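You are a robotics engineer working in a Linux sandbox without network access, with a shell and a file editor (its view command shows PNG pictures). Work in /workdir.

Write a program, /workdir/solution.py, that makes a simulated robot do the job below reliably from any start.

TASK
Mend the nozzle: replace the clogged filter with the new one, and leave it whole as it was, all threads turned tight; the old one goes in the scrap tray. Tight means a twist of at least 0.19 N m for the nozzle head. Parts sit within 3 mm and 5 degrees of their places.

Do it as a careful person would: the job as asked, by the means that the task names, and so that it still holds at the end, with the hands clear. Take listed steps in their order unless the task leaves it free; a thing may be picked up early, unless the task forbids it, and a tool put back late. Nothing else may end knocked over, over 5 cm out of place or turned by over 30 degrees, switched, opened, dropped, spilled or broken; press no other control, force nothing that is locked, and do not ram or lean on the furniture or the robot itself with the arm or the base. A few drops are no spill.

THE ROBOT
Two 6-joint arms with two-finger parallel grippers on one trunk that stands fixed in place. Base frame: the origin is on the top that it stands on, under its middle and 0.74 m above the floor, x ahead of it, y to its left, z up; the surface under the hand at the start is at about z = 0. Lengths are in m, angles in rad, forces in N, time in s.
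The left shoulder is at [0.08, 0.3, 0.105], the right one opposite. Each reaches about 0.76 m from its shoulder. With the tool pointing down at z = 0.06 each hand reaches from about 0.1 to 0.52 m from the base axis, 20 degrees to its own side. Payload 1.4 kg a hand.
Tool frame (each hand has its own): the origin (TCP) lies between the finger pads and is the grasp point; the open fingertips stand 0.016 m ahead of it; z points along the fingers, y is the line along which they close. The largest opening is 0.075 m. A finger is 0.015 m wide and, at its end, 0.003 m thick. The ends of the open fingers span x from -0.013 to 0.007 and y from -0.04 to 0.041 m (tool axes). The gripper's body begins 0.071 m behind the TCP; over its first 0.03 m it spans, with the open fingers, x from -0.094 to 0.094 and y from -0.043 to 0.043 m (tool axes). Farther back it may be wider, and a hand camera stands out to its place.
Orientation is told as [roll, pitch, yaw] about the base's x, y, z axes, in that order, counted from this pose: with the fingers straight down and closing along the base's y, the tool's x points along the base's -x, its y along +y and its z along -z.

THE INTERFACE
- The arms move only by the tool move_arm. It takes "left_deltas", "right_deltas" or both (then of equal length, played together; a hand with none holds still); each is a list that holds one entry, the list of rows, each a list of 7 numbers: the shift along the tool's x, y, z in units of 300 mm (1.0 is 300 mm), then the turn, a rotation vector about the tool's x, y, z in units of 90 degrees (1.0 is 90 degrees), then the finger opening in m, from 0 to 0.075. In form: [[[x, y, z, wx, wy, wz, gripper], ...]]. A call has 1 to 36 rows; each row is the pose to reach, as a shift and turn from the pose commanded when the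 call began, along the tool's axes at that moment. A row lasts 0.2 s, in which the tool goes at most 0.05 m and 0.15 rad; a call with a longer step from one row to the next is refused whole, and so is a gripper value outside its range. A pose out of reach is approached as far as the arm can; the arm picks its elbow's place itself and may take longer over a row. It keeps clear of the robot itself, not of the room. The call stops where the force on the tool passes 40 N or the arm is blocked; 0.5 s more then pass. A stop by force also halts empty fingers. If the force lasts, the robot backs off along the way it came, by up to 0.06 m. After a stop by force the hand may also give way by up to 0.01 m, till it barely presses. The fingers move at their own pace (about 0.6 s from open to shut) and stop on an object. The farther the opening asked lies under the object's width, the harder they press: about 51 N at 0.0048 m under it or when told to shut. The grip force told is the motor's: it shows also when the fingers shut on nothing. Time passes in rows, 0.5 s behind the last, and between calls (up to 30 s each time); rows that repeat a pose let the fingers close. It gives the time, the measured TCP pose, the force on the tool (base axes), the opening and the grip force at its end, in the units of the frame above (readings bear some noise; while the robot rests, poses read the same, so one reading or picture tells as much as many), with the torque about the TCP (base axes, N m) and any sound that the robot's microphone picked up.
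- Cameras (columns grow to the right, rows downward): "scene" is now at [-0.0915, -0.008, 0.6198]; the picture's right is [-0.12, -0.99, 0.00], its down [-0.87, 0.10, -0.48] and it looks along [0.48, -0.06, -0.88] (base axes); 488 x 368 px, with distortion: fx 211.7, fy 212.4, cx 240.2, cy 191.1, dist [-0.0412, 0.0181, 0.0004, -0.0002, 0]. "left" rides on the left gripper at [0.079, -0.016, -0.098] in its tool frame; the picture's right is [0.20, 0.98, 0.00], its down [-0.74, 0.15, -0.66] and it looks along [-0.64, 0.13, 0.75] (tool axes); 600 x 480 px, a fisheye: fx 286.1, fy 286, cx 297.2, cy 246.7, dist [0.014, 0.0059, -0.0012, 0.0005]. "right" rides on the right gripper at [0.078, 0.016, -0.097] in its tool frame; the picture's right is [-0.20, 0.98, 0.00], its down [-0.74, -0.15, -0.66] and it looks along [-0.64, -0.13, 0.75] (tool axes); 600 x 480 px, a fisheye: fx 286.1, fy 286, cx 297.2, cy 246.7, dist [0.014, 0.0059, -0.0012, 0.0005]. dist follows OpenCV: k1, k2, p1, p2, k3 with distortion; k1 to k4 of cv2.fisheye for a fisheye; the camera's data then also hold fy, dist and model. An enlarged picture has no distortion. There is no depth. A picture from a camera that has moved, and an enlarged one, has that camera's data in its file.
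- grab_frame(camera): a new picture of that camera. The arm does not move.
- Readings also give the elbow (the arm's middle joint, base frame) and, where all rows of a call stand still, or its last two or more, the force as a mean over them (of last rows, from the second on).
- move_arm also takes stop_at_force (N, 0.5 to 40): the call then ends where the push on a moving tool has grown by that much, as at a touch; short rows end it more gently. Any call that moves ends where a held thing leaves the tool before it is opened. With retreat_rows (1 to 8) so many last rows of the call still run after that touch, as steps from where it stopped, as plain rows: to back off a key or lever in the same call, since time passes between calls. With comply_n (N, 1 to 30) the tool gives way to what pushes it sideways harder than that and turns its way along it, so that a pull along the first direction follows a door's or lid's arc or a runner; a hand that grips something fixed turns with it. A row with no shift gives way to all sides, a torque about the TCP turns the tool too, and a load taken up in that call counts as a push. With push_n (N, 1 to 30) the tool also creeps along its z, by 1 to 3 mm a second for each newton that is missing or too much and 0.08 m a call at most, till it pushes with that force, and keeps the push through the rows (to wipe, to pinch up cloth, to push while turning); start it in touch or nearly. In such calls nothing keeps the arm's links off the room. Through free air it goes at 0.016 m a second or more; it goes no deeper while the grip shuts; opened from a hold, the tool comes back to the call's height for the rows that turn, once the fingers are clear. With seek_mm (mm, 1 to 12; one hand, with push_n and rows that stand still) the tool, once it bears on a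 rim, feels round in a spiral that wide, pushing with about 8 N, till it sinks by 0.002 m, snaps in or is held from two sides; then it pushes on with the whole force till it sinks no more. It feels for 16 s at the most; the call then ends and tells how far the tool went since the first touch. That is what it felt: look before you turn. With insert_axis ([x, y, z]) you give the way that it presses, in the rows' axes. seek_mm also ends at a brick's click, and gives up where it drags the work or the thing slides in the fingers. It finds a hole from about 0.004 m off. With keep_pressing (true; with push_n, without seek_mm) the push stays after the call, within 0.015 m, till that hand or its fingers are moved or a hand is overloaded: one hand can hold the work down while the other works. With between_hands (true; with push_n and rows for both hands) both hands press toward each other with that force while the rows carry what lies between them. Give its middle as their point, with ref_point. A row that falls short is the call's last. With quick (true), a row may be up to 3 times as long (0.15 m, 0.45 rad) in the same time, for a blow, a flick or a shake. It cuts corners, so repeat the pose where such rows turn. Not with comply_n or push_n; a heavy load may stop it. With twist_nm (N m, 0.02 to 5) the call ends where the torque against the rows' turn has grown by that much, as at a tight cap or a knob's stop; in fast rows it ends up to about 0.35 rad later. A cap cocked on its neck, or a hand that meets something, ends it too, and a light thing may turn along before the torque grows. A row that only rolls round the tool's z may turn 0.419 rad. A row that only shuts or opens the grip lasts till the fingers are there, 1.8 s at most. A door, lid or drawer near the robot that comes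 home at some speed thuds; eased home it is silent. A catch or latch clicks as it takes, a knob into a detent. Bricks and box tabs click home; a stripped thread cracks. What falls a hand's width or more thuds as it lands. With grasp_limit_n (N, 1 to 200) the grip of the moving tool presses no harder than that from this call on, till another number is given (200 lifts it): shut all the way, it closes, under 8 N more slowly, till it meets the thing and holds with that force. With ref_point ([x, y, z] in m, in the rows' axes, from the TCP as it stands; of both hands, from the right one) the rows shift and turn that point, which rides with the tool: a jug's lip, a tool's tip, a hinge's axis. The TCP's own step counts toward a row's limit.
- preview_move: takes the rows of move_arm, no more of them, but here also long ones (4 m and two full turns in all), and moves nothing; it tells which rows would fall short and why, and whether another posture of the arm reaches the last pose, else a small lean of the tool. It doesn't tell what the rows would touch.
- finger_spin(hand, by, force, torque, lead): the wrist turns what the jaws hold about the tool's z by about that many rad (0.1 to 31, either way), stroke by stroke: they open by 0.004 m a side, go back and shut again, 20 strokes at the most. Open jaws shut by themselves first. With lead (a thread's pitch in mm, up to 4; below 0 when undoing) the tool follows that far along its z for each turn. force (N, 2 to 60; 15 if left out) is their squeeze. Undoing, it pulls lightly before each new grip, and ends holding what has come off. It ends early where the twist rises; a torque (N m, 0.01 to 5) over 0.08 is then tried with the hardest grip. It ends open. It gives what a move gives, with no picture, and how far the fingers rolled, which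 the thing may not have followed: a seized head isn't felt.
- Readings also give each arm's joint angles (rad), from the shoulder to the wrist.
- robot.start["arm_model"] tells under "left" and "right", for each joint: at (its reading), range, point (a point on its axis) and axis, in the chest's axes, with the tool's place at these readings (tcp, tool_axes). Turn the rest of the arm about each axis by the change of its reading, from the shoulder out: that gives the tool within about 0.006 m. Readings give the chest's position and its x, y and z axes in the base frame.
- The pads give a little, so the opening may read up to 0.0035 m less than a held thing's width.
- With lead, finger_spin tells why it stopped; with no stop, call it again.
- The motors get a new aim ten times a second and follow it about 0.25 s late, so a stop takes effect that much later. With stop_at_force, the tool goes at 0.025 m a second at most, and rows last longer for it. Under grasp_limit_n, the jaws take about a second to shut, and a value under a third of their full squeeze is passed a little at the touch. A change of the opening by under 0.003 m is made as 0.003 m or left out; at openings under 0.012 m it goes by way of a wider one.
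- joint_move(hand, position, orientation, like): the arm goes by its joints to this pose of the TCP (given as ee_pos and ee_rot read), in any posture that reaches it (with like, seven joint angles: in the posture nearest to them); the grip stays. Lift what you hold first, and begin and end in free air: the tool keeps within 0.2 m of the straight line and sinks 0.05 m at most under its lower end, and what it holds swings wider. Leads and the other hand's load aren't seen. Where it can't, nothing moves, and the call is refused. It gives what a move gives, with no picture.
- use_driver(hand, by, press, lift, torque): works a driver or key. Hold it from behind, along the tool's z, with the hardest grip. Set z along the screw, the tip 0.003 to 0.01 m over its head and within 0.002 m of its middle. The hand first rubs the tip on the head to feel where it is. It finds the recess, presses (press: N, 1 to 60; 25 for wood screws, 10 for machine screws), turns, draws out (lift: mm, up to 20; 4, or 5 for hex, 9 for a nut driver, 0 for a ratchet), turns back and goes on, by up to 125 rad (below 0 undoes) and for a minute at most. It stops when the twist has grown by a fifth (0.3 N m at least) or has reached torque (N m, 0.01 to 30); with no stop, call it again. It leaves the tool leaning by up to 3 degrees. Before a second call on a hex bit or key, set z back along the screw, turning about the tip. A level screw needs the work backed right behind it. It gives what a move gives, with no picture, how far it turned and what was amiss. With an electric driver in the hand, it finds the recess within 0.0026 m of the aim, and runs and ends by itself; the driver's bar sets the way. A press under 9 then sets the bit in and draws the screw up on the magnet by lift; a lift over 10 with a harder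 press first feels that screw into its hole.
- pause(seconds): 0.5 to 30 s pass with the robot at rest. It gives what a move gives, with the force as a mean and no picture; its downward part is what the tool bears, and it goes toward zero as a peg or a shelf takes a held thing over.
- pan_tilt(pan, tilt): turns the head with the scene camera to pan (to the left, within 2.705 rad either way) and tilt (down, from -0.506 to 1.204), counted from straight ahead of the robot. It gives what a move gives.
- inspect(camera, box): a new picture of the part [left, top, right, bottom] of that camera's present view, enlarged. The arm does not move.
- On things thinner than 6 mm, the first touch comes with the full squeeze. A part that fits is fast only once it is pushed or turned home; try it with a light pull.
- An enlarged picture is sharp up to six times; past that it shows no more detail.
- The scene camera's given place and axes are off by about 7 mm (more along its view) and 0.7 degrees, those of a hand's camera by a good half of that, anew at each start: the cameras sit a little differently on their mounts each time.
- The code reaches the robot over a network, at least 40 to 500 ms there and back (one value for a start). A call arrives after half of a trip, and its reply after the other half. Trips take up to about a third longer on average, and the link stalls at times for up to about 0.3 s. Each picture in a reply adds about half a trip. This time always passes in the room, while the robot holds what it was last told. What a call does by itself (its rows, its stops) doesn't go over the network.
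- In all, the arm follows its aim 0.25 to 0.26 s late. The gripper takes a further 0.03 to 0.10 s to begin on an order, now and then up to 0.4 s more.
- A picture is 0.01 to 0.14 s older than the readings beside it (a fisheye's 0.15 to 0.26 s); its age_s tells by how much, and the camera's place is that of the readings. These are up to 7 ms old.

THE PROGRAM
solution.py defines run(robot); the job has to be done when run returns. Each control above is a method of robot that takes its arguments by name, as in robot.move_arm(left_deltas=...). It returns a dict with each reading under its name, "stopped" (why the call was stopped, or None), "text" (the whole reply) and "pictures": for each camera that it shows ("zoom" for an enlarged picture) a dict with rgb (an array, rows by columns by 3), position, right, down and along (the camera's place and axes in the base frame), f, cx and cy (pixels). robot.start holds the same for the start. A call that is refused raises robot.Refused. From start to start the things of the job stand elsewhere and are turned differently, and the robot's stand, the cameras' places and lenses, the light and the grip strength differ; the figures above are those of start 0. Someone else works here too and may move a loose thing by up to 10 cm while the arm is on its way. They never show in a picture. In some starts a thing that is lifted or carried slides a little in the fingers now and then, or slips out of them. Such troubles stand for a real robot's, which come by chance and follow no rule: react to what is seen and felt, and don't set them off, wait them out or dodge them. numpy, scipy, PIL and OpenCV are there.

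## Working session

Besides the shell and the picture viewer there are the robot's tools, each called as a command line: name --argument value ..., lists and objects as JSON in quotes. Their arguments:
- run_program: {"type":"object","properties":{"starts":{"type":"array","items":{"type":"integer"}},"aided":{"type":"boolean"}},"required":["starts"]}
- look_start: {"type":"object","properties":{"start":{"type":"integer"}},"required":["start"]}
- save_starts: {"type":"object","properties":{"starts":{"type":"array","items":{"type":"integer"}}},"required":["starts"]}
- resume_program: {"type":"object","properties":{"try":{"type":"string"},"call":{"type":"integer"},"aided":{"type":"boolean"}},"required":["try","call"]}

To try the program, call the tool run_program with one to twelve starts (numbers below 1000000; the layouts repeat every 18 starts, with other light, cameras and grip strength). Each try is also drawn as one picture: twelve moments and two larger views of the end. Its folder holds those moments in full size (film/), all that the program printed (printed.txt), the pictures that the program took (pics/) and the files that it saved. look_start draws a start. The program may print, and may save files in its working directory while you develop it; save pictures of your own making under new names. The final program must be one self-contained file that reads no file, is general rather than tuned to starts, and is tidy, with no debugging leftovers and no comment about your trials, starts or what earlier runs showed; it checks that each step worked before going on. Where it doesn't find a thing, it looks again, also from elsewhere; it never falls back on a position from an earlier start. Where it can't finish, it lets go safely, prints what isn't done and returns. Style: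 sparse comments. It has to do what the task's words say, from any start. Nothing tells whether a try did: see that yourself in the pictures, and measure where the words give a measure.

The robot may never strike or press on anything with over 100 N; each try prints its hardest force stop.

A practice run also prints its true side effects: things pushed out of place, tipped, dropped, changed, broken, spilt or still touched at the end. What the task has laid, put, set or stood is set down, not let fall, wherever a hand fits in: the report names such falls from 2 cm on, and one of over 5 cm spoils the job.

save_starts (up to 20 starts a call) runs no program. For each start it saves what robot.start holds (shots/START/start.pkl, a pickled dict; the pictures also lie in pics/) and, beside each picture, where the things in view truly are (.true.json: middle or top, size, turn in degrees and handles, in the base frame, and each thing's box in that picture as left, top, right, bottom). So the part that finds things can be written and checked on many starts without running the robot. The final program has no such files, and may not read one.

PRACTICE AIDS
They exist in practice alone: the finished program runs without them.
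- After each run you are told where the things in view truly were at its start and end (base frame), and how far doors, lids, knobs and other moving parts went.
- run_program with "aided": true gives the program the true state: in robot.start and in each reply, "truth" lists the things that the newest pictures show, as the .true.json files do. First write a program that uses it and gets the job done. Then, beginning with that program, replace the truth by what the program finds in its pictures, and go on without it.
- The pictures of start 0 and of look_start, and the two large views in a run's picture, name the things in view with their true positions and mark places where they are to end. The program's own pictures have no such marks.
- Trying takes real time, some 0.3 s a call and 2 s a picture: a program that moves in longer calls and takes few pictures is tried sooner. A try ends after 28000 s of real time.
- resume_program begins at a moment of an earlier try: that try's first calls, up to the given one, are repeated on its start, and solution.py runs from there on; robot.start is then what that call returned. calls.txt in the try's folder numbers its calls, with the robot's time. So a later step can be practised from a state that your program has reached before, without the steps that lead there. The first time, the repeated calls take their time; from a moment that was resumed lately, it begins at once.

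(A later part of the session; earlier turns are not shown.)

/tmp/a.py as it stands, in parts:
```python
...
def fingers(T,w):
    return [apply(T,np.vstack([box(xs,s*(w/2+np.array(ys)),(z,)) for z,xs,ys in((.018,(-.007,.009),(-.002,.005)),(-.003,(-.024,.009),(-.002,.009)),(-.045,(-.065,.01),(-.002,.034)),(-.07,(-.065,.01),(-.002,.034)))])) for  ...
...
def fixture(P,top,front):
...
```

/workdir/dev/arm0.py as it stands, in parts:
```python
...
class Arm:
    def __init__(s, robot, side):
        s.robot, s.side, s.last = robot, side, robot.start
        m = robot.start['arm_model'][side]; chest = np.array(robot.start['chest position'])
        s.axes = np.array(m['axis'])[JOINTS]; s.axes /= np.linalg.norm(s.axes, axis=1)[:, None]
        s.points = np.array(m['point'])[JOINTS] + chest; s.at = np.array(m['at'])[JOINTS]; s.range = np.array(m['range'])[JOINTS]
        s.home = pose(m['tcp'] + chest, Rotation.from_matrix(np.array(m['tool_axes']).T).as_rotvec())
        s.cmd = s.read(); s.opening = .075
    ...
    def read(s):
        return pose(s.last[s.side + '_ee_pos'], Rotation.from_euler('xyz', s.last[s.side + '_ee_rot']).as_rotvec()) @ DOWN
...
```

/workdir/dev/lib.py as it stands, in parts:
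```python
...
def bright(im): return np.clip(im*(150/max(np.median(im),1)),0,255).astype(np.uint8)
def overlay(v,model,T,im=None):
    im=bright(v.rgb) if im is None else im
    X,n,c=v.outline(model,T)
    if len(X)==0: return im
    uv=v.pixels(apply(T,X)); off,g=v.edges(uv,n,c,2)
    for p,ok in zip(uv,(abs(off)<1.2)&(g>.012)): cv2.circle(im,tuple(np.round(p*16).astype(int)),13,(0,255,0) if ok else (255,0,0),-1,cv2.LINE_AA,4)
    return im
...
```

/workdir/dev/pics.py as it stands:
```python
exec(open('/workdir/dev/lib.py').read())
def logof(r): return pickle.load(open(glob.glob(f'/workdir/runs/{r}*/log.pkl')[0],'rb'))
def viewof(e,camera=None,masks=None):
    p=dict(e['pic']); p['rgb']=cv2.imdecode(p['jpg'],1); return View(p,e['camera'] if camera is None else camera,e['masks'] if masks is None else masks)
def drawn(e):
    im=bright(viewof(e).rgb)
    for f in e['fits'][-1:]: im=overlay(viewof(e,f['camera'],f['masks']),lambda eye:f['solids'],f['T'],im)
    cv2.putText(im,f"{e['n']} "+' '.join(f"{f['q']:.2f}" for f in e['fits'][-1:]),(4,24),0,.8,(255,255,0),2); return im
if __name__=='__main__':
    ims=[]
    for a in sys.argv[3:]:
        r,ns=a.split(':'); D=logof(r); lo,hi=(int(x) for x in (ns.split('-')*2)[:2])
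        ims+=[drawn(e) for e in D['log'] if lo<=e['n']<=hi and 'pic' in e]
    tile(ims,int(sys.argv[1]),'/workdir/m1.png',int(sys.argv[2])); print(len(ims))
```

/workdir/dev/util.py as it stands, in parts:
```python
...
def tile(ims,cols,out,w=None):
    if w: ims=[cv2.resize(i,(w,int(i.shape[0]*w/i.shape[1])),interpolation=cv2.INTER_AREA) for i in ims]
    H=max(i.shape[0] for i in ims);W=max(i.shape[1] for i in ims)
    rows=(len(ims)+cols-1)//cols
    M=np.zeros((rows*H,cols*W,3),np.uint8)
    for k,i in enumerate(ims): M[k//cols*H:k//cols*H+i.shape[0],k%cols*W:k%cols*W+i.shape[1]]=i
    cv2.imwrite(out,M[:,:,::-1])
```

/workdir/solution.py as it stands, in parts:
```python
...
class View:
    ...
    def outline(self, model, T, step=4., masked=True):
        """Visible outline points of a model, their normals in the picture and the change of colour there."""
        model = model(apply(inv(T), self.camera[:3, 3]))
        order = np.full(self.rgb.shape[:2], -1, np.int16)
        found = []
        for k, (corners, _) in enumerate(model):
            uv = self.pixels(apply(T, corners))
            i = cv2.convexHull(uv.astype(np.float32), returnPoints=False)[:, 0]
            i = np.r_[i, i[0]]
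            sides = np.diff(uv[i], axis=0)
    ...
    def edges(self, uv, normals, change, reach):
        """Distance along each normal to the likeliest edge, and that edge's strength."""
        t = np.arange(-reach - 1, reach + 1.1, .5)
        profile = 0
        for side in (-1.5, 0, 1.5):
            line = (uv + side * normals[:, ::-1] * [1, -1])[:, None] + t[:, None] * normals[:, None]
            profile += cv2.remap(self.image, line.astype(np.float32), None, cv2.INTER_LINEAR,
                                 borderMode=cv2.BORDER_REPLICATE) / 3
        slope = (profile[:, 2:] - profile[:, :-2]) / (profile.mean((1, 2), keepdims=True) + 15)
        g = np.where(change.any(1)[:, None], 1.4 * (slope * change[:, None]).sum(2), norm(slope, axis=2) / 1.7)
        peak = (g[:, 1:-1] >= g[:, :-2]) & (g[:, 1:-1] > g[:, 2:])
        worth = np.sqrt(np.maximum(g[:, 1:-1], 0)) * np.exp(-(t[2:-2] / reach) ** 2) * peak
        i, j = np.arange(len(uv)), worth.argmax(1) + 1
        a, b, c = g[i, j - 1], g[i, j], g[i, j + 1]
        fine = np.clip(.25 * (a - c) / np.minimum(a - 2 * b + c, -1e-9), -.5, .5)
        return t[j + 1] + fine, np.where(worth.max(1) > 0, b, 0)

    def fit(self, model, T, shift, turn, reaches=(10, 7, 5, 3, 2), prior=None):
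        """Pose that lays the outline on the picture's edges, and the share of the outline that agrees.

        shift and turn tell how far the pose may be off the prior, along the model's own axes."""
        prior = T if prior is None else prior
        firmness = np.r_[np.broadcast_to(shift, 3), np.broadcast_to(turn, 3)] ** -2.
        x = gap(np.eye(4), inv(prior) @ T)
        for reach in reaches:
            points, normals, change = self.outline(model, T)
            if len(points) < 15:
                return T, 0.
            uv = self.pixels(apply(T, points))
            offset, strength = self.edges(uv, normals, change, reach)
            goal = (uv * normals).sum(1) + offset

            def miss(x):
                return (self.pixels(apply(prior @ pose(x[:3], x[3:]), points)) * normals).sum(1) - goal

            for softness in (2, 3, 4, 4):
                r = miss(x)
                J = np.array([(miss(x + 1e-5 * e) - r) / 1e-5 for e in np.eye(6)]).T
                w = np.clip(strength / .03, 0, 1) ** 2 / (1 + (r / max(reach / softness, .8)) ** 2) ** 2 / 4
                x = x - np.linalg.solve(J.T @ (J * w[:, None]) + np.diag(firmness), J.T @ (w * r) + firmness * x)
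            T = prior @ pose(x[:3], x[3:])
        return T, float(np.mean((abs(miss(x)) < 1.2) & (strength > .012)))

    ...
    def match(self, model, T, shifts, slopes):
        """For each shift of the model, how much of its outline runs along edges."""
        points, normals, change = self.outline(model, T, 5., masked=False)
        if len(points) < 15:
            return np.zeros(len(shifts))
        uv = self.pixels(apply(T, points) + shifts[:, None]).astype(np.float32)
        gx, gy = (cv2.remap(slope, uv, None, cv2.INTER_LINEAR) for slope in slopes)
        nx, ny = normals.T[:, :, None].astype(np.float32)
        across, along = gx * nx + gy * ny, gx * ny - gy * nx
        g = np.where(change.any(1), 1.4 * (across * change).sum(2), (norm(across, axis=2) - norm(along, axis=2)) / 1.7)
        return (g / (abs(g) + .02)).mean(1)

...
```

```bash
cd /workdir && mkdir -p old && cp -r src old/src1 && cat > src/a_geometry.py <<'E'
"""Replace the clogged filter of the nozzle and put the nozzle together again."""
import cv2
import numpy as np
from numpy.linalg import inv, norm
from scipy.optimize import least_squares
from scipy.spatial import ConvexHull, KDTree

UP = np.array([0., 0., 1.])
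AROUND = np.arange(-15, 16) * .2


def pose(place=(0, 0, 0), turn=(0, 0, 0)):
    T = np.eye(4)
    T[:3, :3] = cv2.Rodrigues(np.array(turn, float))[0]
    T[:3, 3] = place
    return T


def rotvec(R):
    return cv2.Rodrigues(np.array(R, float))[0][:, 0]


def apply(T, points):
    return np.asarray(points, float) @ T[:3, :3].T + T[:3, 3]


def gap(A, B):
    """Shift and turn from pose A to pose B, along the base's axes."""
    return np.r_[B[:3, 3] - A[:3, 3], rotvec(B[:3, :3] @ A[:3, :3].T)]


def moved(T, shift, turn=(0, 0, 0)):
    S = pose(turn=turn) @ T
    S[:3, 3] = T[:3, 3] + shift
    return S


def spun(T, angle):
    return T @ pose(turn=angle * UP)


def swung(point, turn):
    """The motion that turns about a point."""
    return pose(point, turn) @ pose(-np.asarray(point))


def wrap(angle):
    return (angle + np.pi) % (2 * np.pi) - np.pi


def heading(vector):
    return np.arctan2(vector[1], vector[0])


def toward(angle):
    return np.array([np.cos(angle), np.sin(angle), 0])


def tilt(T):
    return np.arccos(np.clip(T[2, 2], -1, 1))


def levelled(T, height=0.):
    return pose((*T[:2, 3], height), heading(T[:3, 0]) * UP)


def grid(span, step):
    line = np.arange(-int(span / step), int(span / step) + 1) * step
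    return box(line, line, (0,))


def ring(radius, z, x=0., y=0., n=64):
    a = np.arange(n) * 2 * np.pi / n
    return np.c_[x + radius * np.cos(a), y + radius * np.sin(a), np.full(n, z)]


def box(xs, ys, zs):
    return np.array([(x, y, z) for x in xs for y in ys for z in zs], float)


def hull(profile, **options):
    return np.vstack([ring(radius, z, **options) for radius, z in profile])


def bevelled(x, y, foot, top, bevel):
    return np.vstack([box((a - x, x - a), (b - y, y - b), (foot + c, top - c))
                      for a, b, c in bevel * (1 - np.eye(3))])


def shell(solids, step):
    """Points all over the faces of convex solids."""
    points = []
    for corners in solids:
        if np.ptp(corners, axis=0).all():
            planes = ConvexHull(corners).equations
            cells = box(*(np.linspace(a, b, int((b - a) / step) + 2) for a, b in zip(corners.min(0), corners.max(0))))
            depths = cells @ planes[:, :3].T + planes[:, 3]
            depth, normal = depths.max(1), planes[depths.argmax(1), :3]
            points.append((cells - depth[:, None] * normal)[abs(depth) < step / 2])
    return np.vstack(points)
E
cat > src/b_models.py <<'E'


# A model lists convex solids from back to front, as seen from the eye; one without a colour only hides others.
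PLAIN, BLUE, GOLD, RED, DARK, LIGHT = np.array([(0, 0, 0), (-1, 0, 1), (1, 0, -1), (2, -1, -1), (-1, -1, -1), (1, 1, 2)], float)


def end_face(eye, height, *circles):
    """Circles on whichever end of a round part shows."""
    return [(ring(radius, height * (eye[2] > 0)), colour) for radius, colour in circles if not 0 < eye[2] < height]


def band_model(eye):
    return [(hull([(.0245, 0), (.0245, .0443)]), GOLD)] + end_face(eye, .0443, (.0245, PLAIN), (.0204, DARK))


def terminal_model(eye):
    band = [(band_model(eye)[0][0], None)]
    terminal = [(box((.024, .0315), (-.008, .008), (.012, .032)), LIGHT)]
    return band + terminal if eye[0] > .025 else terminal + band


def head_model(eye):
    solids = [(hull([(.02, 0), (.02, .0339)]), PLAIN), (hull([(.02, .0339), (.009, .0469)]), PLAIN),
              (hull([(.009, .0469), (.0086, .0605), (.0034, .0654)]), PLAIN)]
    if eye[2] > .034:
        return solids + [(ring(.0014, .0654), DARK)] * bool(eye[2] > .1)
    return solids[::-1] + end_face(eye, .034, (.02, PLAIN), (.0165, DARK))


def filter_model(eye):
    return [(hull([(.0089, 0), (.01, .0011), (.01, .0489), (.0089, .05)]), PLAIN)] + end_face(eye, .05, (.0089, PLAIN))


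def tray_model(eye):
    return [(box((-.055, .055), (-.055, .055), (0, .03)), RED), (box((-.052, .052), (-.052, .052), (.03,)), PLAIN)]


def fixture_model(eye):
    solids = [(bevelled(.0448, .065, 0, .012, .0011), BLUE)]
    for x in (-.0302, .0302):
        for y in (-.05235, .05235):
            solids += [(hull([(.0084, .012), (.0084, .0133)], x=x, y=y, n=32), PLAIN),
                       (hull([(.007, .0136), (.0065, .019)], x=x, y=y, n=12), None)]
    solids += [(box((-.01, .01), (.03, .047), (.017, .036)), None), (bevelled(.0361, .0361, .01, .0408, .003), BLUE)]
    if eye[0] < -.05:
        solids += [(box((-.0367,), (-.0314, .0314), (.02, .0345)), PLAIN)]
    return solids + [(hull([(.0291, .041), (.0291, .0605)], n=6), PLAIN)]


MOUTH = .083  # height of the filter's bore
BORE = hull([(.0108, .05), (.0108, MOUTH)])


def nozzle_model(count):
    """The fixture with the first so many of filter, head and band on it."""
    collar = [(hull([(.02, .062), (.02, .074)]), PLAIN)]
    boss = [(hull([(.016, .074), (.016, .081), (.0135, MOUTH)]), PLAIN), (ring(.011, MOUTH), PLAIN)]
    head, band = ([(corners + seat * UP, colour) for corners, colour in model(UP)]
                  for model, seat in ((head_model, .074), (band_model, .062)))
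    top = [collar + boss, collar + boss + [(hull([(.0105, MOUTH), (.0105, .104)]), None)], collar + head, band + head[2:]]
    return lambda eye: fixture_model(eye) + top[count]


def solids_of(model):
    return [corners for corners, _ in model(UP)]


def jaws(opening, sections):
    """Both fingers in the tool frame, from sections of (z, span in x, span outward from the pad)."""
    return [np.vstack([box(xs, side * (opening / 2 + np.array(ys)), (z,)) for z, xs, ys in sections])
            for side in (-1, 1)]


def fingertip_model(opening):
    tips = jaws(opening, [(.016, (-.0046, .0062), (0, .0028)), (-.003, (-.02155, .0063), (0, .00615))])
    roots = jaws(opening, [(-.002, (-.0215, .0073), (0, .007)), (-.023, (-.042, .008), (0, .018))])
    return lambda eye: [(tips[0], DARK), (roots[0], None), (tips[1], DARK), (roots[1], None)]


FINGER = [(.0165, (-.005, .007), (0, .0035)), (-.003, (-.023, .007), (0, .007)),
          (-.045, (-.065, .01), (0, .033)), (-.07, (-.065, .01), (0, .033))]
FINGER_POINTS = shell([jaws(0, FINGER[i:i + 2])[1] for i in range(3)], .005)
WRIST_POINTS = shell([box((-.097, .097), (-.045, .045), (-.068, -.12)), hull([(.06, -.1), (.06, -.27)], x=-.045)], .014)
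MAST_POINTS = shell([hull([(.05, 0), (.05, .03)]), hull([(.03, 0), (.03, .4)])], .008)
E
cat > src/c_vision.py <<'E'


class View:
    """A picture without distortion, with the camera's pose, in which the outlines of models are found."""

    def __init__(self, picture, camera=None, masks=()):
        self.rgb = picture['rgb']
        self.size = np.array(self.rgb.shape[1::-1])
        self.camera = camera_pose(picture) if camera is None else camera
        self.f, self.centre = picture['f'], np.array([picture['cx'], picture['cy']])
        self.masks = list(masks)
        self.image = cv2.GaussianBlur(self.rgb.astype(np.float32), (0, 0), .9)

    def pixels(self, points):
        local = (points - self.camera[:3, 3]) @ self.camera[:3, :3]
        return self.f * local[..., :2] / np.maximum(local[..., 2:], 1e-3) + self.centre

    def inside(self, uv, border=4):
        return ((uv > border) & (uv < self.size - 1 - border)).all(-1)

    def paint(self, canvas, points, value):
        corners = np.clip(self.pixels(points), -3000, 3000) * 16
        cv2.fillConvexPoly(canvas, cv2.convexHull(corners.round().astype(np.int32)), value, shift=4)

    def cover(self, solids):
        """The pixels that these solids take up."""
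        canvas = np.zeros(self.rgb.shape[:2], np.uint8)
        for corners in solids:
            self.paint(canvas, corners, 1)
        return canvas > 0

    def outline(self, model, T, step=4.):
        """Visible outline points of a model, their normals in the picture and the change of colour there."""
        model = model(apply(inv(T), self.camera[:3, 3]))
        order = np.zeros(self.rgb.shape[:2], np.uint8)
        found = []
        for k, (corners, _) in enumerate(model, 1):
            uv = self.pixels(apply(T, corners))
            i = cv2.convexHull(uv.astype(np.float32), returnPoints=False)[:, 0]
            i = np.r_[i, i[0]]
            sides = np.diff(uv[i], axis=0)
            lengths = norm(sides, axis=1)
            run = np.r_[0, np.cumsum(lengths)]
            at = np.arange(step / 2, min(run[-1], 6000), step)
            j = np.searchsorted(run, at) - 1
            part = ((at - run[j]) / lengths[j])[:, None]
            points = corners[i[j]] * (1 - part) + corners[i[j + 1]] * part
            found.append(np.c_[points, sides[j, ::-1] * [1, -1] / lengths[j, None], np.full(len(j), k)])
            self.paint(order, apply(T, corners), k)
        for corners in self.masks:
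            self.paint(order, corners, len(model) + 1)
        found = np.vstack(found)
        uv = self.pixels(apply(T, found[:, :3]))
        found, uv = found[self.inside(uv)], uv[self.inside(uv)]
        points, normals, solid = found[:, :3], found[:, 3:5], found[:, 5].astype(int)
        inner, outer = (order[tuple((uv + side * normals).round().astype(int).T[::-1])] for side in (-2, 2))
        colours = [None] + [colour for _, colour in model] + [None]
        drawn = np.array([colour is not None for colour in colours])
        colours = np.array([PLAIN if colour is None else colour for colour in colours])
        seen = drawn[solid] & (inner <= solid) & (outer < solid)
        change = colours[outer] - colours[solid]
        change /= np.maximum(norm(change, axis=1, keepdims=True), 1e-6)
        return points[seen], normals[seen], change[seen]

    def edges(self, uv, normals, change, reach):
        """Distance along each normal to the likeliest edge, and that edge's strength."""
        t = np.arange(-reach - 1, reach + 1.1, .5)
        profile = 0
        for side in (-1.5, 0, 1.5):
            line = (uv + side * normals[:, ::-1] * [1, -1])[:, None] + t[:, None] * normals[:, None]
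            profile += cv2.remap(self.image, line.astype(np.float32), None, cv2.INTER_LINEAR,
                                 borderMode=cv2.BORDER_REPLICATE) / 3
        slope = (profile[:, 2:] - profile[:, :-2]) / (profile.mean((1, 2), keepdims=True) + 15)
        g = np.where(change.any(1)[:, None], 1.4 * (slope * change[:, None]).sum(2), norm(slope, axis=2) / 1.7)
        peak = (g[:, 1:-1] >= g[:, :-2]) & (g[:, 1:-1] > g[:, 2:])
        worth = np.sqrt(np.maximum(g[:, 1:-1], 0)) * np.exp(-(t[2:-2] / reach) ** 2) * peak
        i, j = np.arange(len(uv)), worth.argmax(1) + 1
        a, b, c = g[i, j - 1], g[i, j], g[i, j + 1]
        fine = np.clip(.25 * (a - c) / np.minimum(a - 2 * b + c, -1e-9), -.5, .5)
        return t[j + 1] + fine, np.where(worth.max(1) > 0, b, 0)

    def fit(self, model, T, shift, turn, reach):
        """Pose that lays the outline on the picture's edges, and the share of the outline that agrees.

        shift and turn tell how far the given pose may be off along its own axes, reach how far in pixels."""
        start, x = T, np.zeros(6)
        firmness = np.r_[np.broadcast_to(shift, 3), np.broadcast_to(turn, 3)] ** -2.
        for reach in [r for r in (18, 13, 9, 6, 4, 3, 2, 2) if r <= reach]:
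            points, normals, change = self.outline(model, T)
            if len(points) < 15:
                return T, 0.
            uv = self.pixels(apply(T, points))
            offset, strength = self.edges(uv, normals, change, reach)
            goal = (uv * normals).sum(1) + offset

            def miss(x):
                return (self.pixels(apply(start @ pose(x[:3], x[3:]), points)) * normals).sum(1) - goal

            for softness in (2, 3, 4, 4):
                r = miss(x)
                J = np.array([(miss(x + 1e-5 * e) - r) / 1e-5 for e in np.eye(6)]).T
                w = np.clip(strength / .03, 0, 1) ** 2 / (1 + (r / max(reach / softness, .8)) ** 2) ** 2 / 4
                x = x - np.linalg.solve(J.T @ (J * w[:, None]) + np.diag(firmness), J.T @ (w * r) + firmness * x)
            T = start @ pose(x[:3], x[3:])
        return T, float(np.sum((abs(miss(x)) < 1.2) & (strength > .012)) / max(len(points), 30))

    def slopes(self, blur):
        image = cv2.GaussianBlur(self.image, (0, 0), blur)
        level = cv2.GaussianBlur(image.mean(2), (0, 0), 3 * blur)[..., None] + 15
        return [cv2.Sobel(image, cv2.CV_32F, i, 1 - i) / 8 * blur / level for i in (1, 0)]

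    def match(self, model, T, shifts, slopes):
        """For each shift of the model, how much of its outline runs along edges."""
        points, normals, change = self.outline(model, T, 5.)
        if len(points) < 12:
            return np.zeros(len(shifts))
        uv = self.pixels(apply(T, points) + shifts[:, None]).astype(np.float32)
        gx, gy = (cv2.remap(slope, uv, None, cv2.INTER_LINEAR) for slope in slopes)
        nx, ny = normals.T[:, :, None].astype(np.float32)
        across, along = gx * nx + gy * ny, gx * ny - gy * nx
        g = np.where(change.any(1), 1.4 * (across * change).sum(2), (norm(across, axis=2) - norm(along, axis=2)) / 1.7)
        return (g / (abs(g) + .02)).sum(1) / max(len(points), 25)

    def locate(self, model, guesses, span, shift, turn, blur=4., tries=4, axes=np.eye(3)):
        """Slide the model from each guess in the plane of two axes, and fit the likeliest; best first."""
        scale = norm(guesses[0][:3, 3] - self.camera[:3, 3]) / self.f
        shifts, slopes = grid(span, max(blur * scale, span / 25)) @ axes.T, self.slopes(blur)
        scores = np.array([self.match(model, T, shifts, slopes) for T in guesses])
        starts = [moved(guesses[i], shifts[scores[i].argmax()]) for i in np.argsort(-scores.max(1))[:tries]]
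        fits = [self.fit(model, T, shift, turn, reach * blur) for T in starts for reach in (1.5, 4.5)]
        return sorted(fits, key=lambda fit: -fit[1])


def camera_pose(picture):
    axes = np.c_[picture['right'], picture['down'], picture['along']]
    return pose(picture['position'], rotvec(axes))
E
cat > src/d_arm.py <<'E'


class Trouble(Exception):
    """A step went wrong."""


JOINTS = [0, 1, 3, 4, 5, 6]
FRICTION = np.array([.005, .012, .009, .0095, .0105, .009])  # how far each joint trails its command
PAD = np.array([-.001, 0, .008])  # where a held part's axis runs between the pads
WIDE = .075


def grasp_pose(point, yaw, lean=0.):
    """Tool pose with the pads at this point, the fingers leaning toward the heading yaw."""
    return pose(point, yaw * UP) @ pose(turn=(0, np.pi - lean, 0)) @ pose(-PAD)


class Arm:
    """One arm. Poses are true ones: its readings, corrected by what its camera has shown."""

    def __init__(self, robot, side):
        self.robot, self.side, self.reading = robot, side, robot.start
        model, chest = robot.start['arm_model'][side], np.array(robot.start['chest position'])
        axes, points, self.zero, self.limits = (np.array(model[key])[JOINTS] for key in ('axis', 'point', 'at', 'range'))
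        self.axes, self.points = axes / norm(axes, axis=1, keepdims=True), points + chest
        self.screws = np.array([np.r_[np.c_[np.cross(np.eye(3), axis), np.cross(point, axis)], np.zeros((1, 4))]
                                for axis, point in zip(self.axes, self.points)])
        self.home = pose(model['tcp'] + chest, rotvec(np.transpose(model['tool_axes'])))
        self.base = self.points[0] * [1, 1, 0]
        self.offsets, self.sag = np.zeros(6), np.zeros(6)
        self.aim = self.command = self.joints
        self.opening = WIDE
        self.lens = robot.start['pictures'][side]
        self.mount = inv(self.tool) @ camera_pose(self.lens)
        self.calibrated = False
        self.load = self.held = None

    @property
    def joints(self):
        return np.array(self.reading[self.side + '_joint angles'])[JOINTS]

    @property
    def width(self):
        return self.reading[self.side + '_grip_width']

    @property
    def twist(self):
        return self.reading[self.side + '_wrist_torque'][2]

    @property
    def tool(self):
        return self.forward(self.joints)

    @property
    def target(self):
        return self.forward(self.aim)

    def chain(self, q):
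        """Tool pose and Jacobian by the arm's own model."""
        angles = (q - self.zero)[:, None, None]
        links = np.eye(4) + np.sin(angles) * self.screws + (1 - np.cos(angles)) * self.screws @ self.screws
        for i in range(1, 6):
            links[i] = links[i - 1] @ links[i]
        T = links[5] @ self.home
        axes, points = (np.einsum('nij,nj->ni', links[:, :3, :3], vectors) for vectors in (self.axes, self.points))
        return T, np.hstack([np.cross(axes, T[:3, 3] - points - links[:, :3, 3]), axes]).T

    def forward(self, q):
        return self.chain(q + self.offsets)[0]

    def bearing(self, point):
        return heading(point - self.base)

    def solve(self, T, margin=.07):
        """Joint angles that reach a pose with room to spare, or None."""
        bearing, sign = self.bearing(T[:3, 3]), self.axes[0, 2]
        q = np.array([sign * bearing, .3, 1.5, 1., 1.57, -sign * wrap(heading(T[:3, 1]) - np.pi / 2 - bearing)])
        for _ in range(20):
            F, J = self.chain(q + self.offsets)
            miss = gap(F, T)
            if abs(miss).max() < 5e-5:
                free = (q > self.limits[:, 0] + margin).all() and (q < self.limits[:, 1] - margin).all()
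                return q if free and q[2] > 7 * margin else None
            step = np.linalg.solve(J.T @ J + 1e-5 * np.eye(6), J.T @ miss)
            q = q + step * min(1, .5 / abs(step).max())
        return None

    def reach(self, T):
        q = self.solve(T, .02)
        if q is None:
            raise Trouble(f'a pose is out of reach of the {self.side} arm')
        return q

    def lifted(self, T, rise):
        """The pose so much higher, leant outward and drawn in as far as the reach demands."""
        outward = toward(self.bearing(T[:3, 3]))
        for inward in np.arange(0, .3, .03):
            for lean in np.arange(0, .45, .05):
                S = moved(T, rise * UP - inward * outward, lean * np.cross(outward, UP))
                if self.solve(S) is not None:
                    return S
        return moved(T, rise * UP)

    def sweep(self, corners):
        """Joint angles, row by row, of a move by the joints."""
        path = []
        for start, goal in zip(corners, corners[1:]):
            count = max(norm(gap(self.forward(start), self.forward(goal))[:3]) / .025, abs(goal - start).max() / .135, 1)
            while True:
                leg = np.linspace(start, goal, int(np.ceil(count)) + 1)
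                poses = [self.chain(q)[0] for q in leg]
                if all(norm(d[:3]) < .04 and norm(d[3:]) < .145 for d in map(gap, poses, poses[1:])):
                    break
                count *= 1.2
            path += list(leg[1:])
        return path

    def send(self, commands, **options):
        """Command these joint angles in turn; True if a stop that was asked for ended it."""
        path = self.sweep([self.command] + commands)
        for i in range(0, len(path), 34):
            part = path[i:i + 34]
            back = inv(self.chain(self.command)[0])
            steps = [back @ self.chain(q)[0] for q in part + part[-1:] * 2]
            rows = [np.r_[D[:3, 3] / .3, rotvec(D[:3, :3]) * 2 / np.pi, self.opening].tolist() for D in steps]
            self.reading = self.robot.move_arm(**{self.side + '_deltas': [rows]}, **options)
            self.command, stopped = part[-1], self.reading['stopped']
            if stopped:
                self.aim, self.command = self.joints, self.joints + self.sag
            if self.load and self.width < 2 * self.load.radius - .008:
                raise Trouble(f'the {self.load.name} slipped in the fingers')
            if stopped and 'twist_nm' not in options:
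                raise Trouble(f'the {self.side} arm was stopped: {stopped}')
            if stopped:
                return True
        return False

    def follow(self, corners, **options):
        """Move through these joint angles, leading each joint by its friction."""
        ways = np.diff([self.joints] + corners, axis=0)
        ways[0] *= abs(ways[0]) > .0015
        self.aim = corners[-1]
        return self.send(list(corners + self.sag + FRICTION * np.clip(ways / 3e-4, -1, 1)), **options)

    def straight(self, T, step=.012):
        start, goal = self.target, self.reach(T)
        way = gap(start, T)
        count = int(max(norm(way[:3]) / step, norm(way[3:]) / .1)) + 1
        corners = [self.solve(moved(start, *np.split(way * i / count, 2)), 0) for i in range(1, count)]
        self.follow([q for q in corners if q is not None] + [goal])

    def settle(self, T, within=.001):
        """Go to a pose through free air, and learn the joints' sag till the readings agree."""
        if abs(gap(self.target, T)).max() > 2e-4:
            self.straight(T)
        for _ in range(7):
            miss = gap(self.tool, T)
            if norm(miss[:2]) < within and abs(miss[2]) < 1.5 * within and norm(miss[3:]) < 12 * within:
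                return
            short = self.aim - self.joints
            self.sag = np.clip(self.sag + np.sign(short) * np.maximum(abs(short) - .002, abs(short) / 2), -.08, .08)
            self.follow([self.aim])

    def lower(self, T):
        """Go down to a pose and on till the load bears; tells how far above the pose that was."""
        for height in np.arange(self.tool[2, 3] - T[2, 3], -.018, -.004)[1:]:
            self.straight(moved(T, height * UP))
            if self.tool[2, 3] - self.target[2, 3] > .005:
                break
        return self.tool[2, 3] - T[2, 3]

    def shut(self, force):
        self.opening = 0.
        self.send([self.command], grasp_limit_n=force)

    def open(self, opening):
        """Let up any push, then set the fingers."""
        if not self.opening:
            self.load = None
            self.follow([self.joints])
        if self.opening != min(opening, WIDE):
            self.opening = min(opening, WIDE)
            self.send([self.command])

    def bulk(self, opening=None):
        """Points on the hand in the tool frame: at this opening, or as it is with its load."""
        finger = FINGER_POINTS + (0, (opening or self.width) / 2, 0)
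        load = [apply(self.held, self.load.points)] if self.load and not opening else []
        return np.vstack([finger, finger * (1, -1, 1), WRIST_POINTS] + load)

    def look(self, point, radius):
        """An enlarged picture from the hand's camera of the ball round this point."""
        tool, lens = self.tool, self.lens
        local = apply(inv(tool @ self.mount), point)
        middle = lens['f'] * np.arctan2(norm(local[:2]), local[2]) * local[:2] / norm(local[:2])
        half = np.clip(lens['f'] * radius / norm(local), 50, 200)
        middle = np.clip(middle + [lens['cx'], lens['cy']], half, np.array(lens['rgb'].shape[1::-1]) - half)
        reply = self.robot.inspect(camera=self.side, box=np.r_[middle - half, middle + half].astype(int).tolist())
        hidden = [apply(tool, finger) for finger in jaws(self.width + .0005, FINGER)]
        if self.load:
            hidden += self.load.solids(tool @ self.held)
        return View(reply['pictures']['zoom'], tool @ self.mount, hidden)
E
```

```text
(no output)
```

```bash
cd /workdir && python - <<'E'
s=open('src/d_arm.py').read()
s=s.replace("""            if self.load and self.width < 2 * self.load.radius - .008:
                raise Trouble""","""            if self.load and self.width < self.gripped - .003:
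                self.gripped = self.width
                raise Trouble""")
s=s.replace("        self.load = self.held = None\n","        self.load = self.held = self.gripped = None\n")
s=s.replace("""        self.send([self.command], grasp_limit_n=force)
""","""        self.send([self.command], grasp_limit_n=force)
        self.gripped = self.width
""")
open('src/d_arm.py','w').write(s)
E
cat > src/e_bench.py <<'E'


class Thing:
    """Something of the job. Its place is the pose of its foot, or None while that is not known."""

    def __init__(self, name, model, radius, height, attitudes):
        self.name, self.model, self.radius, self.height, self.attitudes = name, model, radius, height, attitudes
        self.points = shell(solids_of(model), .004)
        self.sway = (.03, .03, .2)
        self.place = None

    def middle(self, T=None):
        return apply(self.place if T is None else T, self.height / 2 * UP)

    def solids(self, T=None):
        return [apply(self.place if T is None else T, corners) for corners in solids_of(self.model)]


class Part(Thing):
    """A round part, with the heights at which it sits in the nozzle and is gripped, and the leans that suit it."""

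    def __init__(self, name, model, radius, height, seat, grip, leans, play=0.):
        self.seat, self.grip, self.leans, self.play = seat, grip, leans, play
        self.lying = pose(radius * UP, (0, np.pi / 2, 0)) @ pose(-height / 2 * UP)
        attitudes = [pose()] + [pose(turn=yaw * UP) @ self.lying for yaw in np.radians(np.arange(0, 360, 15))]
        super().__init__(name, model, radius, height, attitudes)
        self.sway = (.06, .06, 1e-4)


def room(obstacles, points):
    return min(obstacles.query(points, distance_upper_bound=.03)[0].min(), .03)


class Bench:
    """What is known of the things, and how the hands move among them and look at them."""

    def __init__(self, robot):
        self.robot = robot
        self.arms = self.left, self.right = Arm(robot, 'left'), Arm(robot, 'right')
        self.band = Part('heater band', band_model, .0245, .0443, .062, .026, (.3, .15, .45, .6))
        self.head = Part('nozzle head', head_model, .02, .0654, .074, .02, (0, .15, .3, .45, .6), play=.006)
        self.old, self.new = (Part(name, filter_model, .01, .05, .054, .042, (.15, .3, .45, .6, .75, 0))
                              for name in ('clogged filter', 'new filter'))
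        yaws = [pose(turn=yaw * UP) for yaw in np.radians(np.arange(-90, 90, 10))]
        self.fixture = Thing('nozzle', nozzle_model(3), .08, .14, yaws)
        self.tray = Thing('scrap tray', tray_model, .078, .03, yaws[:9])
        self.fixture.points = shell(solids_of(nozzle_model(0)), .004)
        self.tray.points = self.tray.points[abs(self.tray.points[:, :2]).max(1) > .051]
        self.band.points = shell(solids_of(terminal_model), .004)
        self.things = [self.fixture, self.tray, self.band, self.head, self.old, self.new]
        self.stack = [self.old, self.head, self.band]
        self.clutter = np.zeros((0, 3))

    @property
    def nozzle(self):
        return self.fixture.place

    def set_nozzle(self, T):
        for part in self.stack:
            part.place = T @ (pose(part.seat * UP) if part.place is None else inv(self.nozzle) @ part.place)
        self.fixture.place = T

    def top(self):
        return max([MOUTH] + [part.seat + part.height for part in self.stack])

    def over_nozzle(self, point):
        return norm((point - self.nozzle[:3, 3])[:2]) < .03

    def forget(self, thing):
        self.stack = [part for part in self.stack if part is not thing]
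        thing.place = None

    def note(self, thing, T):
        """Take down a thing's place; a part that sits true in the nozzle is counted to its stack."""
        self.forget(thing)
        thing.place, local = T, inv(self.nozzle) @ T
        offset = apply(local, thing.height * UP) - thing.height * UP
        if norm(offset[:2]) < .003 and tilt(local) < .1 and -.004 < offset[2] - thing.seat < .003 + thing.play:
            thing.place = self.nozzle @ pose(offset[2] * UP, heading(local[:3, 0]) * UP)
            self.stack = sorted(self.stack + [thing], key=lambda part: part.seat + part.height * (part is not self.band) + (part is self.band))

    def standing(self):
        """The things whose places are known and that are in neither hand."""
        return [thing for thing in self.things if thing.place is not None and thing not in (self.left.load, self.right.load)]

    def obstacles(self, arm, apart=None):
        other = self.right if arm is self.left else self.left
        things = [apply(thing.place, thing.points) for thing in self.standing() if thing is not apart]
        return KDTree(np.vstack([self.clutter, MAST_POINTS, apply(other.tool, other.bulk())] + things))

    def travel(self, arm, goal):
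        """Go to a pose by the lowest way that keeps clear of everything."""
        ends, end = (arm.target, goal), arm.reach(goal)
        points, obstacles = arm.bulk(), self.obstacles(arm)
        lows = [apply(T, points)[:, 2].min() for T in ends]
        spares = [room(obstacles, apply(T, points)) - .005 for T in ends]

        def clear(q):
            T = arm.forward(q)
            wanted = min(spare + max(norm(gap(T, E)[:3]) - .08, 0) / 2 for spare, E in zip(spares, ends))
            return room(obstacles, apply(T, points)) > min(wanted, .02) and apply(T, points)[:, 2].min() > min(lows) - .012

        near = norm(gap(*ends)[:2]) < .03
        for level in (0, .085, .11, .14, .17, .2)[0 if near else 1:]:
            vias = [arm.solve(arm.lifted(T, level - low)) for T, low in zip(ends, lows) if low < level]
            corners = [q for q in vias if q is not None for _ in range(2)] + [end]
            if all(map(clear, arm.sweep([arm.aim] + corners))):
                arm.follow(corners)
                return
        raise Trouble(f'there is no free way for the {arm.side} arm')

    def rest(self, arm):
        """Draw the hand back to its own side, out of the head camera's view of the work."""
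        bearing = .8 * np.sign(arm.base[1])
        goal = grasp_pose(arm.base + .2 * toward(bearing) + .16 * UP, bearing, .1)
        if norm(gap(arm.target, goal)[:3]) > .02:
            self.travel(arm, goal)

    def bring_in(self, arm):
        """Make way for this arm, and get it ready for work."""
        self.rest(self.right if arm is self.left else self.left)
        if not arm.calibrated:
            self.calibrate_mount(arm)

    def overlook(self, arm, point, turn=0.):
        """Take the hand's camera high over a point, turned so far from the arm's own direction."""
        self.travel(arm, arm.lifted(grasp_pose((*point[:2], .17), arm.bearing(point) + turn), .01))

    def calibrate_mount(self, arm):
        """Find how the camera sits on the hand, by the fingertips."""
        shifts = np.vstack([grid(.011, .0015) + z * UP for z in np.arange(-.0105, .011, .0015)])
        for opening in (.04, .03, .052):
            arm.open(opening)
            view = arm.look(apply(arm.tool, PAD), .05)
            view.camera, view.masks = arm.mount, []
            model = fingertip_model(arm.width)
            T = pose(shifts[view.match(model, pose(), shifts, view.slopes(2.5)).argmax()])
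            T, quality = view.fit(model, T, .006, .002, 6)
            if quality > .5:
                arm.mount, arm.calibrated = inv(T) @ arm.mount, True
                arm.open(WIDE)
                return
        raise Trouble(f'the {arm.side} camera does not show its fingertips')

    def calibrate_joints(self, arm):
        """Find the errors of the joints' readings by views of the nozzle from several sides."""
        start, sights = levelled(self.nozzle), []
        for turn in (0, 1.4, -1.4, .7, -.7):
            if len(sights) < 3:
                self.overlook(arm, start[:3, 3], turn)
                seen = self.nozzle_from(arm, .035, .02, .06)
                if seen is not None:
                    sights.append((arm.joints, inv(arm.tool) @ seen @ pose(.05 * UP)))
        if len(sights) < 2:
            self.fixture.place = None
            raise Trouble(f'the {arm.side} camera does not show the nozzle')

        def misses(x):
            nozzle = moved(start, (*x[9:11], .05), x[11] * UP)
            seen = [gap(nozzle, arm.chain(q + x[:6])[0] @ pose(turn=x[6:9]) @ T) for q, T in sights]
            return np.r_[np.ravel(seen / np.repeat([.0007, .007], 3)), x / np.repeat([.03, .006, .012, .03], [6, 3, 2, 1])]

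        x = least_squares(misses, np.zeros(12), loss='soft_l1', x_scale=.01, jac='3-point').x
        arm.offsets, arm.mount = x[:6], pose(turn=x[6:9]) @ arm.mount
        self.set_nozzle(moved(start, (*x[9:11], 0), x[11] * UP))

    def nozzle_from(self, arm, span, shift, turn):
        view = arm.look(self.nozzle[:3, 3] + .05 * UP, .105)
        T, quality = view.locate(nozzle_model(len(self.stack)), [levelled(self.nozzle)], span, shift, turn)[0]
        return T if quality > .45 else None

    def see_nozzle(self, arm):
        T = self.nozzle_from(arm, .01, .005, .012)
        if T is not None:
            self.set_nozzle(T)

    def see(self, arm, thing, guesses, span):
        """Look for a thing round these guesses, and note its place if it shows."""
        masks = []
        if self.over_nozzle(thing.middle(guesses[0])):
            before = self.nozzle
            self.see_nozzle(arm)
            guesses = [self.nozzle @ inv(before) @ T for T in guesses]
            masks = [apply(self.nozzle, BORE)] * (thing.model is filter_model)
        view = arm.look(thing.middle(guesses[0]), np.hypot(thing.radius, thing.height / 2) + .012 + span)
        view.masks += masks
        T, quality = view.locate(thing.model, guesses, span, .008, thing.sway)[0]
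        if thing.model is filter_model and not masks:
            shade = view.image.mean(2)
            quality *= (np.median(shade[view.cover(thing.solids(T))]) < .55 * np.median(shade)) == (thing is self.old)
        if quality > (.4 if thing is self.tray else .58):
            self.note(thing, T)
            return True
        return False

    def confirm(self, arm, thing, span):
        if not self.see(arm, thing, [thing.place], span):
            self.forget(thing)
            raise Trouble(f'the {thing.name} is not where it was')

    def see_load(self, arm):
        """Note how the load sits in the fingers now, if it shows; it may have slid and swung between the pads."""
        part, tool, held = arm.load, arm.tool, arm.held

        def model(eye):
            return [(apply(held, corners), colour) for corners, colour in part.model(apply(inv(held), eye))]

        view = arm.look(part.middle(tool @ held), .055)
        view.masks = []
        freedom = (.004, .002, .004), (.03, .08, .03)
        T, quality = view.fit(model, tool, *freedom, 9)
        if quality < .78:
            guesses = [tool @ swung(PAD, (0, angle, 0)) for angle in np.arange(-6, 7) * .12]
            slid = view.locate(model, guesses, .02, *freedom, axes=tool[:3, [0, 2, 1]])[0]
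            T, quality = slid if slid[1] > quality + .03 else (T, quality)
        if quality > .5:
            arm.held = inv(tool) @ T @ held
        return quality > .5

    def see_terminal(self, arm):
        """Note which way the band's terminal points, by a look from the side; True if it shows."""
        band = self.band
        for turn in (-1.7, 1.7, -.6, .6):
            self.overlook(arm, band.middle(), turn)
            self.confirm(arm, band, .015)
            view = arm.look(band.middle(), .045)
            T = view.fit(band_model, band.place, .002, (.02, .02, 1e-4), 9)[0]
            guesses = [spun(T, angle) for angle in np.arange(-52, 53) * .06]
            T, quality = view.locate(terminal_model, guesses, 0, 1e-4, (1e-3, 1e-3, .1), blur=3.)[0]
            if quality > .4:
                band.place = spun(band.place, heading((inv(band.place) @ T)[:3, 0]))
                return True
        return False
E
cat > src/f_finder.py <<'E'


CELL = .001
TABLE = np.array([.62, .48, 0]) - CELL * np.mgrid[:660, :960, :1][:, :, :, 0].transpose(1, 2, 0)


def grown(mask, cells):
    return cv2.dilate(mask.astype(np.uint8), np.ones((2 * cells + 1,) * 2)) > 0


class Plan(View):
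    """Pictures from one spot, laid out on the table as if they were taken straight down."""

    def __init__(self, views, bare, drift=0.):
        total, weight = 0, 1e-6
        for view in views:
            uv = view.pixels(TABLE).astype(np.float32)
            share = np.clip(np.minimum(uv, view.size - 1 - uv).min(2, keepdims=True), 0, 40)
            total, weight = total + share * cv2.remap(view.rgb, uv, None, cv2.INTER_CUBIC), weight + share
        eye = views[0].camera[:3, 3]
        cy, cx = (TABLE[0, 0] - eye)[:2] / CELL
        super().__init__(dict(rgb=total / weight, f=eye[2] / CELL, cx=cx, cy=cy, position=eye + drift,
                              right=(0, -1, 0), down=(-1, 0, 0), along=(0, 0, -1)), masks=views[0].masks)
        self.spots = TABLE + drift
        self.shown = (weight[..., 0] > .5) & ~grown(self.cover(self.masks), 10)
        colour = cv2.GaussianBlur(self.image, (0, 0), 1.2) + 1
        self.colour = colour / np.median(colour[bare & self.shown], axis=0)
        self.taken = norm(self.colour / self.colour.mean(2, keepdims=True) - 1, axis=2) > .06
        self.focus = True

    def slopes(self, blur):
        return [slope * self.focus for slope in super().slopes(blur)]


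class Finder(Bench):
    """Finds the things, and free places, on the table."""

    def __init__(self, robot):
        super().__init__(robot)
        self.bare = (abs(TABLE[..., :2] - (.2, 0)) < (.14, .24)).all(2)
        self.drift = np.zeros(3)
        self.first = self.plan = None

    def survey(self):
        """The table as the head camera shows it, with the arms drawn back."""
        for arm in self.arms:
            self.rest(arm)
        if self.first is None:
            self.robot.pan_tilt(pan=0., tilt=1.05)
        whole, views = View(self.robot.grab_frame(camera='scene')['pictures']['scene']), []
        for xs in ((-.03, .17), (.14, .37), (.34, .62)):
            for y in (-.36, -.12, .12, .36):
                uv = np.clip(whole.pixels(box(xs, (y - .13, y + .13), (0,))), 0, whole.size)
                reply = self.robot.inspect(camera='scene', box=np.r_[uv.min(0), uv.max(0)].astype(int).tolist())
                views.append(View(reply['pictures']['zoom']))
        self.plan = Plan(views, self.bare, self.drift)
        self.first = self.first or self.plan
        self.bare = ~self.plan.taken
        return self.plan

    def plans(self):
        """Views of the table: from the head, then from the hands, which see behind things, then from the head again."""
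        yield self.survey()
        self.chart()
        for arm, bearings in ((self.left, (-.7, -.15, -1.25, .4)), (self.right, (.9, .2))):
            for bearing in bearings if not arm.load else ():
                self.bring_in(arm)
                arm.open(WIDE)
                self.overlook(arm, arm.base + .34 * toward(bearing))
                yield Plan([arm.look(apply(arm.tool, (0, 0, .1)), 1.)], self.bare)
        yield self.survey()

    def unexplained(self, plan):
        """What the plan shows besides the table and the known things, and the large patches of that."""
        taken = plan.taken & ~grown(plan.cover([solid for thing in self.standing() for solid in thing.solids()]), 8)
        return taken, grown(~grown(~taken, 35), 45) & taken

    def chart(self):
        """Take what is unexplained for low clutter, and what is large and far off for a board that leans back."""
        taken, large = (mask[::5, ::5] for mask in self.unexplained(self.plan))
        spots = self.plan.spots[::5, ::5]
        board = large & (spots[..., 0] > .3)
        top = .02 + 1.5 * 5 * CELL * np.cumsum(board[::-1], axis=0)[::-1] * board
        self.clutter = (spots + top[..., None] * UP)[taken]

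    def candidates(self, plan, thing):
        """Likely places of a thing, best first, by its outline round whatever is unexplained or has changed."""
        strange, large = self.unexplained(plan)
        small = isinstance(thing, Part)
        if small:
            column = plan.cover([apply(self.nozzle, hull([(.033, .04), (.033, .14)]))])
            changed = norm(plan.colour - self.first.colour, axis=2) > .3 if plan is self.plan else False
            strange = (strange | changed & plan.taken & ~column) & ~large
        for base in (self.left.base, self.right.base):
            strange &= norm(plan.spots - base, axis=2) > .11
        strange = grown(~grown(~(strange & plan.shown), 1), 1)
        plan.focus = plan.shown & (grown(strange, 5) | ~plan.taken)
        near, eye, guesses = grown(strange, 50)[30::60, 30::60], plan.camera[:3, 3], []
        for spot in plan.spots[30::60, 30::60][near]:
            for T in thing.attitudes:
                guesses.append(moved(T, spot + (eye - spot) * (1, 1, 0) * thing.middle(T)[2] / eye[2]))
        if not guesses:
            return []
        fits = plan.locate(thing.model, guesses, .032, (.004, .004, .006), thing.sway, *((2., 24) if small else (3., 8)))
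        found = []
        for T, quality in fits:
            body = plan.cover(thing.solids(T))
            if quality > .4 and strange[body].sum() > .1 * body.sum() and all(
                    norm(thing.middle(T) - thing.middle(S)) > .015 for S in found):
                found.append(T)
        return found[:3]

    def find_at_nozzle(self, part):
        """Look for a part that has fallen on the nozzle, square or cocked."""
        if part.model is filter_model and self.stack or self.left.load:
            return False
        self.bring_in(self.left)
        self.overlook(self.left, self.nozzle[:3, 3])
        turns = [np.zeros(3)] + [lean * toward(yaw) for lean in (.2, .4, .65) for yaw in np.arange(8) * np.pi / 4]
        guesses = [self.nozzle @ pose((part.seat + rise) * UP) @ swung(part.height / 2 * UP, turn)
                   for rise in (0, .012, .025, .04) for turn in turns]
        return self.see(self.left, part, guesses, .015)

    def look_closer(self, part, T, eye):
        """Check a likely place with a hand's camera; the part may lie higher, on something, or aslant."""
        middle = part.middle(T)
        arm = self.left if norm(middle - self.left.base) < .56 else self.right
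        self.bring_in(arm)
        guesses = [moved(swung(middle, turn) @ T, (eye - middle) * rise / eye[2])
                   for rise in (0, .012, .03) for turn in np.vstack([np.zeros(3), .25 * np.eye(3), -.25 * np.eye(3)])]
        for turn in (0, 1.3 * np.sign(wrap(arm.bearing(self.nozzle[:3, 3]) - arm.bearing(middle)))):
            self.overlook(arm, middle, turn)
            if self.see(arm, part, guesses, .025):
                return True
            if norm(middle - self.nozzle[:3, 3]) > .13:
                break
        return False

    def find(self, thing, lost=True):
        if not isinstance(thing, Part):
            thing.place = next((T for plan in self.plans() for T in self.candidates(plan, thing)), None)
        elif not (lost and self.find_at_nozzle(thing)):
            any(self.look_closer(thing, T, plan.camera[:3, 3]) for plan in self.plans() for T in self.candidates(plan, thing))
        if thing.place is None:
            raise Trouble(f'the {thing.name} is nowhere to be seen')
        self.chart()

    def free_places(self, part, arms, upright=True):
        """Groups of poses in which a part can be set down in reach of these arms, the best place first."""
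        spots = self.plan.spots[20:-20:10, 20:-20:10].reshape(-1, 3)
        others = [apply(thing.place, thing.points) for thing in self.standing() if thing is not part]
        free = KDTree(np.vstack([self.clutter] + others)[:, :2]).query(spots[:, :2])[0] - part.radius
        cost = norm(spots - self.nozzle[:3, 3] - (-.05, .1, 0), axis=1) + 6 * np.maximum(.06 - free, 0) + 9 * (free < .015)
        for arm in arms:
            cost += 4 * np.maximum(abs(norm(spots - arm.base, axis=1) - .28) - .08, 0)
        groups = []
        for _ in range(5):
            spot = spots[cost.argmin()]
            cost[norm(spots - spot, axis=1) < .05] = np.inf
            across = self.left.bearing(spot) + np.array([-1, 1]) * np.pi / 2
            groups.append([pose(spot, yaw * UP) for yaw in AROUND] if upright else
                          [pose(spot, yaw * UP) @ part.lying for yaw in across])
        return groups
E
cat > /tmp/h.py <<'E'
exec(open('/workdir/dev/pics.py').read().split("if __name__")[0])
import time
class R: pass
_loc=View.locate
def loc(s,*a,**k):
    r=_loc(s,*a,**k); s.last=r; return r
View.locate=loc
ims=[]
for r in sys.argv[1:]:
    D=logof(r); R.start=D['start']; F=Finder(R)
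    es=[e for e in D['log'] if 'pic' in e and 'survey' in e['stack'] and e['kind']=='inspect']; es=[e for e in es if e['n']<es[0]['n']+12]
    vs=[viewof(e) for e in es]
    F.plan=F.first=P=Plan(vs,F.bare); im=bright(P.rgb)
    tr=lambda n:np.array([t['centre'] for t in D['start']['truth'] if t['name']==n and 'centre' in t][0])
    out=[]
    for th,n in((F.fixture,'nozzle head'),(F.tray,'scrap tray'),(F.new,'filter')):
        t=time.time(); C=F.candidates(P,th); qs={id(T):q for T,q in P.last}
        other=max([q for T,q in P.last if norm((th.middle(T)-tr(n))[:2])>.03]+[0])
        out.append(([(round(qs[id(T)],2),round(norm((th.middle(T)-tr(n))[:2])*1000)) for T in C],round(other,2),round(time.time()-t,1)))
        for T in C: im=overlay(P,th.model,T,im)
        if C: F.set_nozzle(C[0]) if th is F.fixture else setattr(th,'place',C[0])
    F.chart(); print(r,*out)
    for p in F.clutter[::3]: cv2.circle(im,tuple(P.pixels(p*[1,1,0]).astype(int)),1,(0,0,255) if p[2]<.021 else (255,0,255),-1)
    for g in F.free_places(F.band,[F.left]): cv2.circle(im,tuple(P.pixels(g[0][:3,3]).astype(int)),24,(255,255,0),2)
    ims.append(im)
tile(ims,3,'/workdir/m1.png',640)
E
mv src/g_job.py old/g_job1.py; python /tmp/h.py 013 016_start{18,19,22,24,29,30,34,35}
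```

```text
Traceback (most recent call last):
  File "/tmp/h.py", line 17, in <module>
    t=time.time(); C=F.candidates(P,th); qs={id(T):q for T,q in P.last}
                     ~~~~~~~~~~~~^^^^^^
  File "<string>", line 861, in candidates
  File "/tmp/h.py", line 6, in loc
    r=_loc(s,*a,**k); s.last=r; return r
  File "<string>", line 311, in locate
  File "<string>", line 789, in slopes
ValueError: operands could not be broadcast together with shapes (660,960,3) (660,960) 
```

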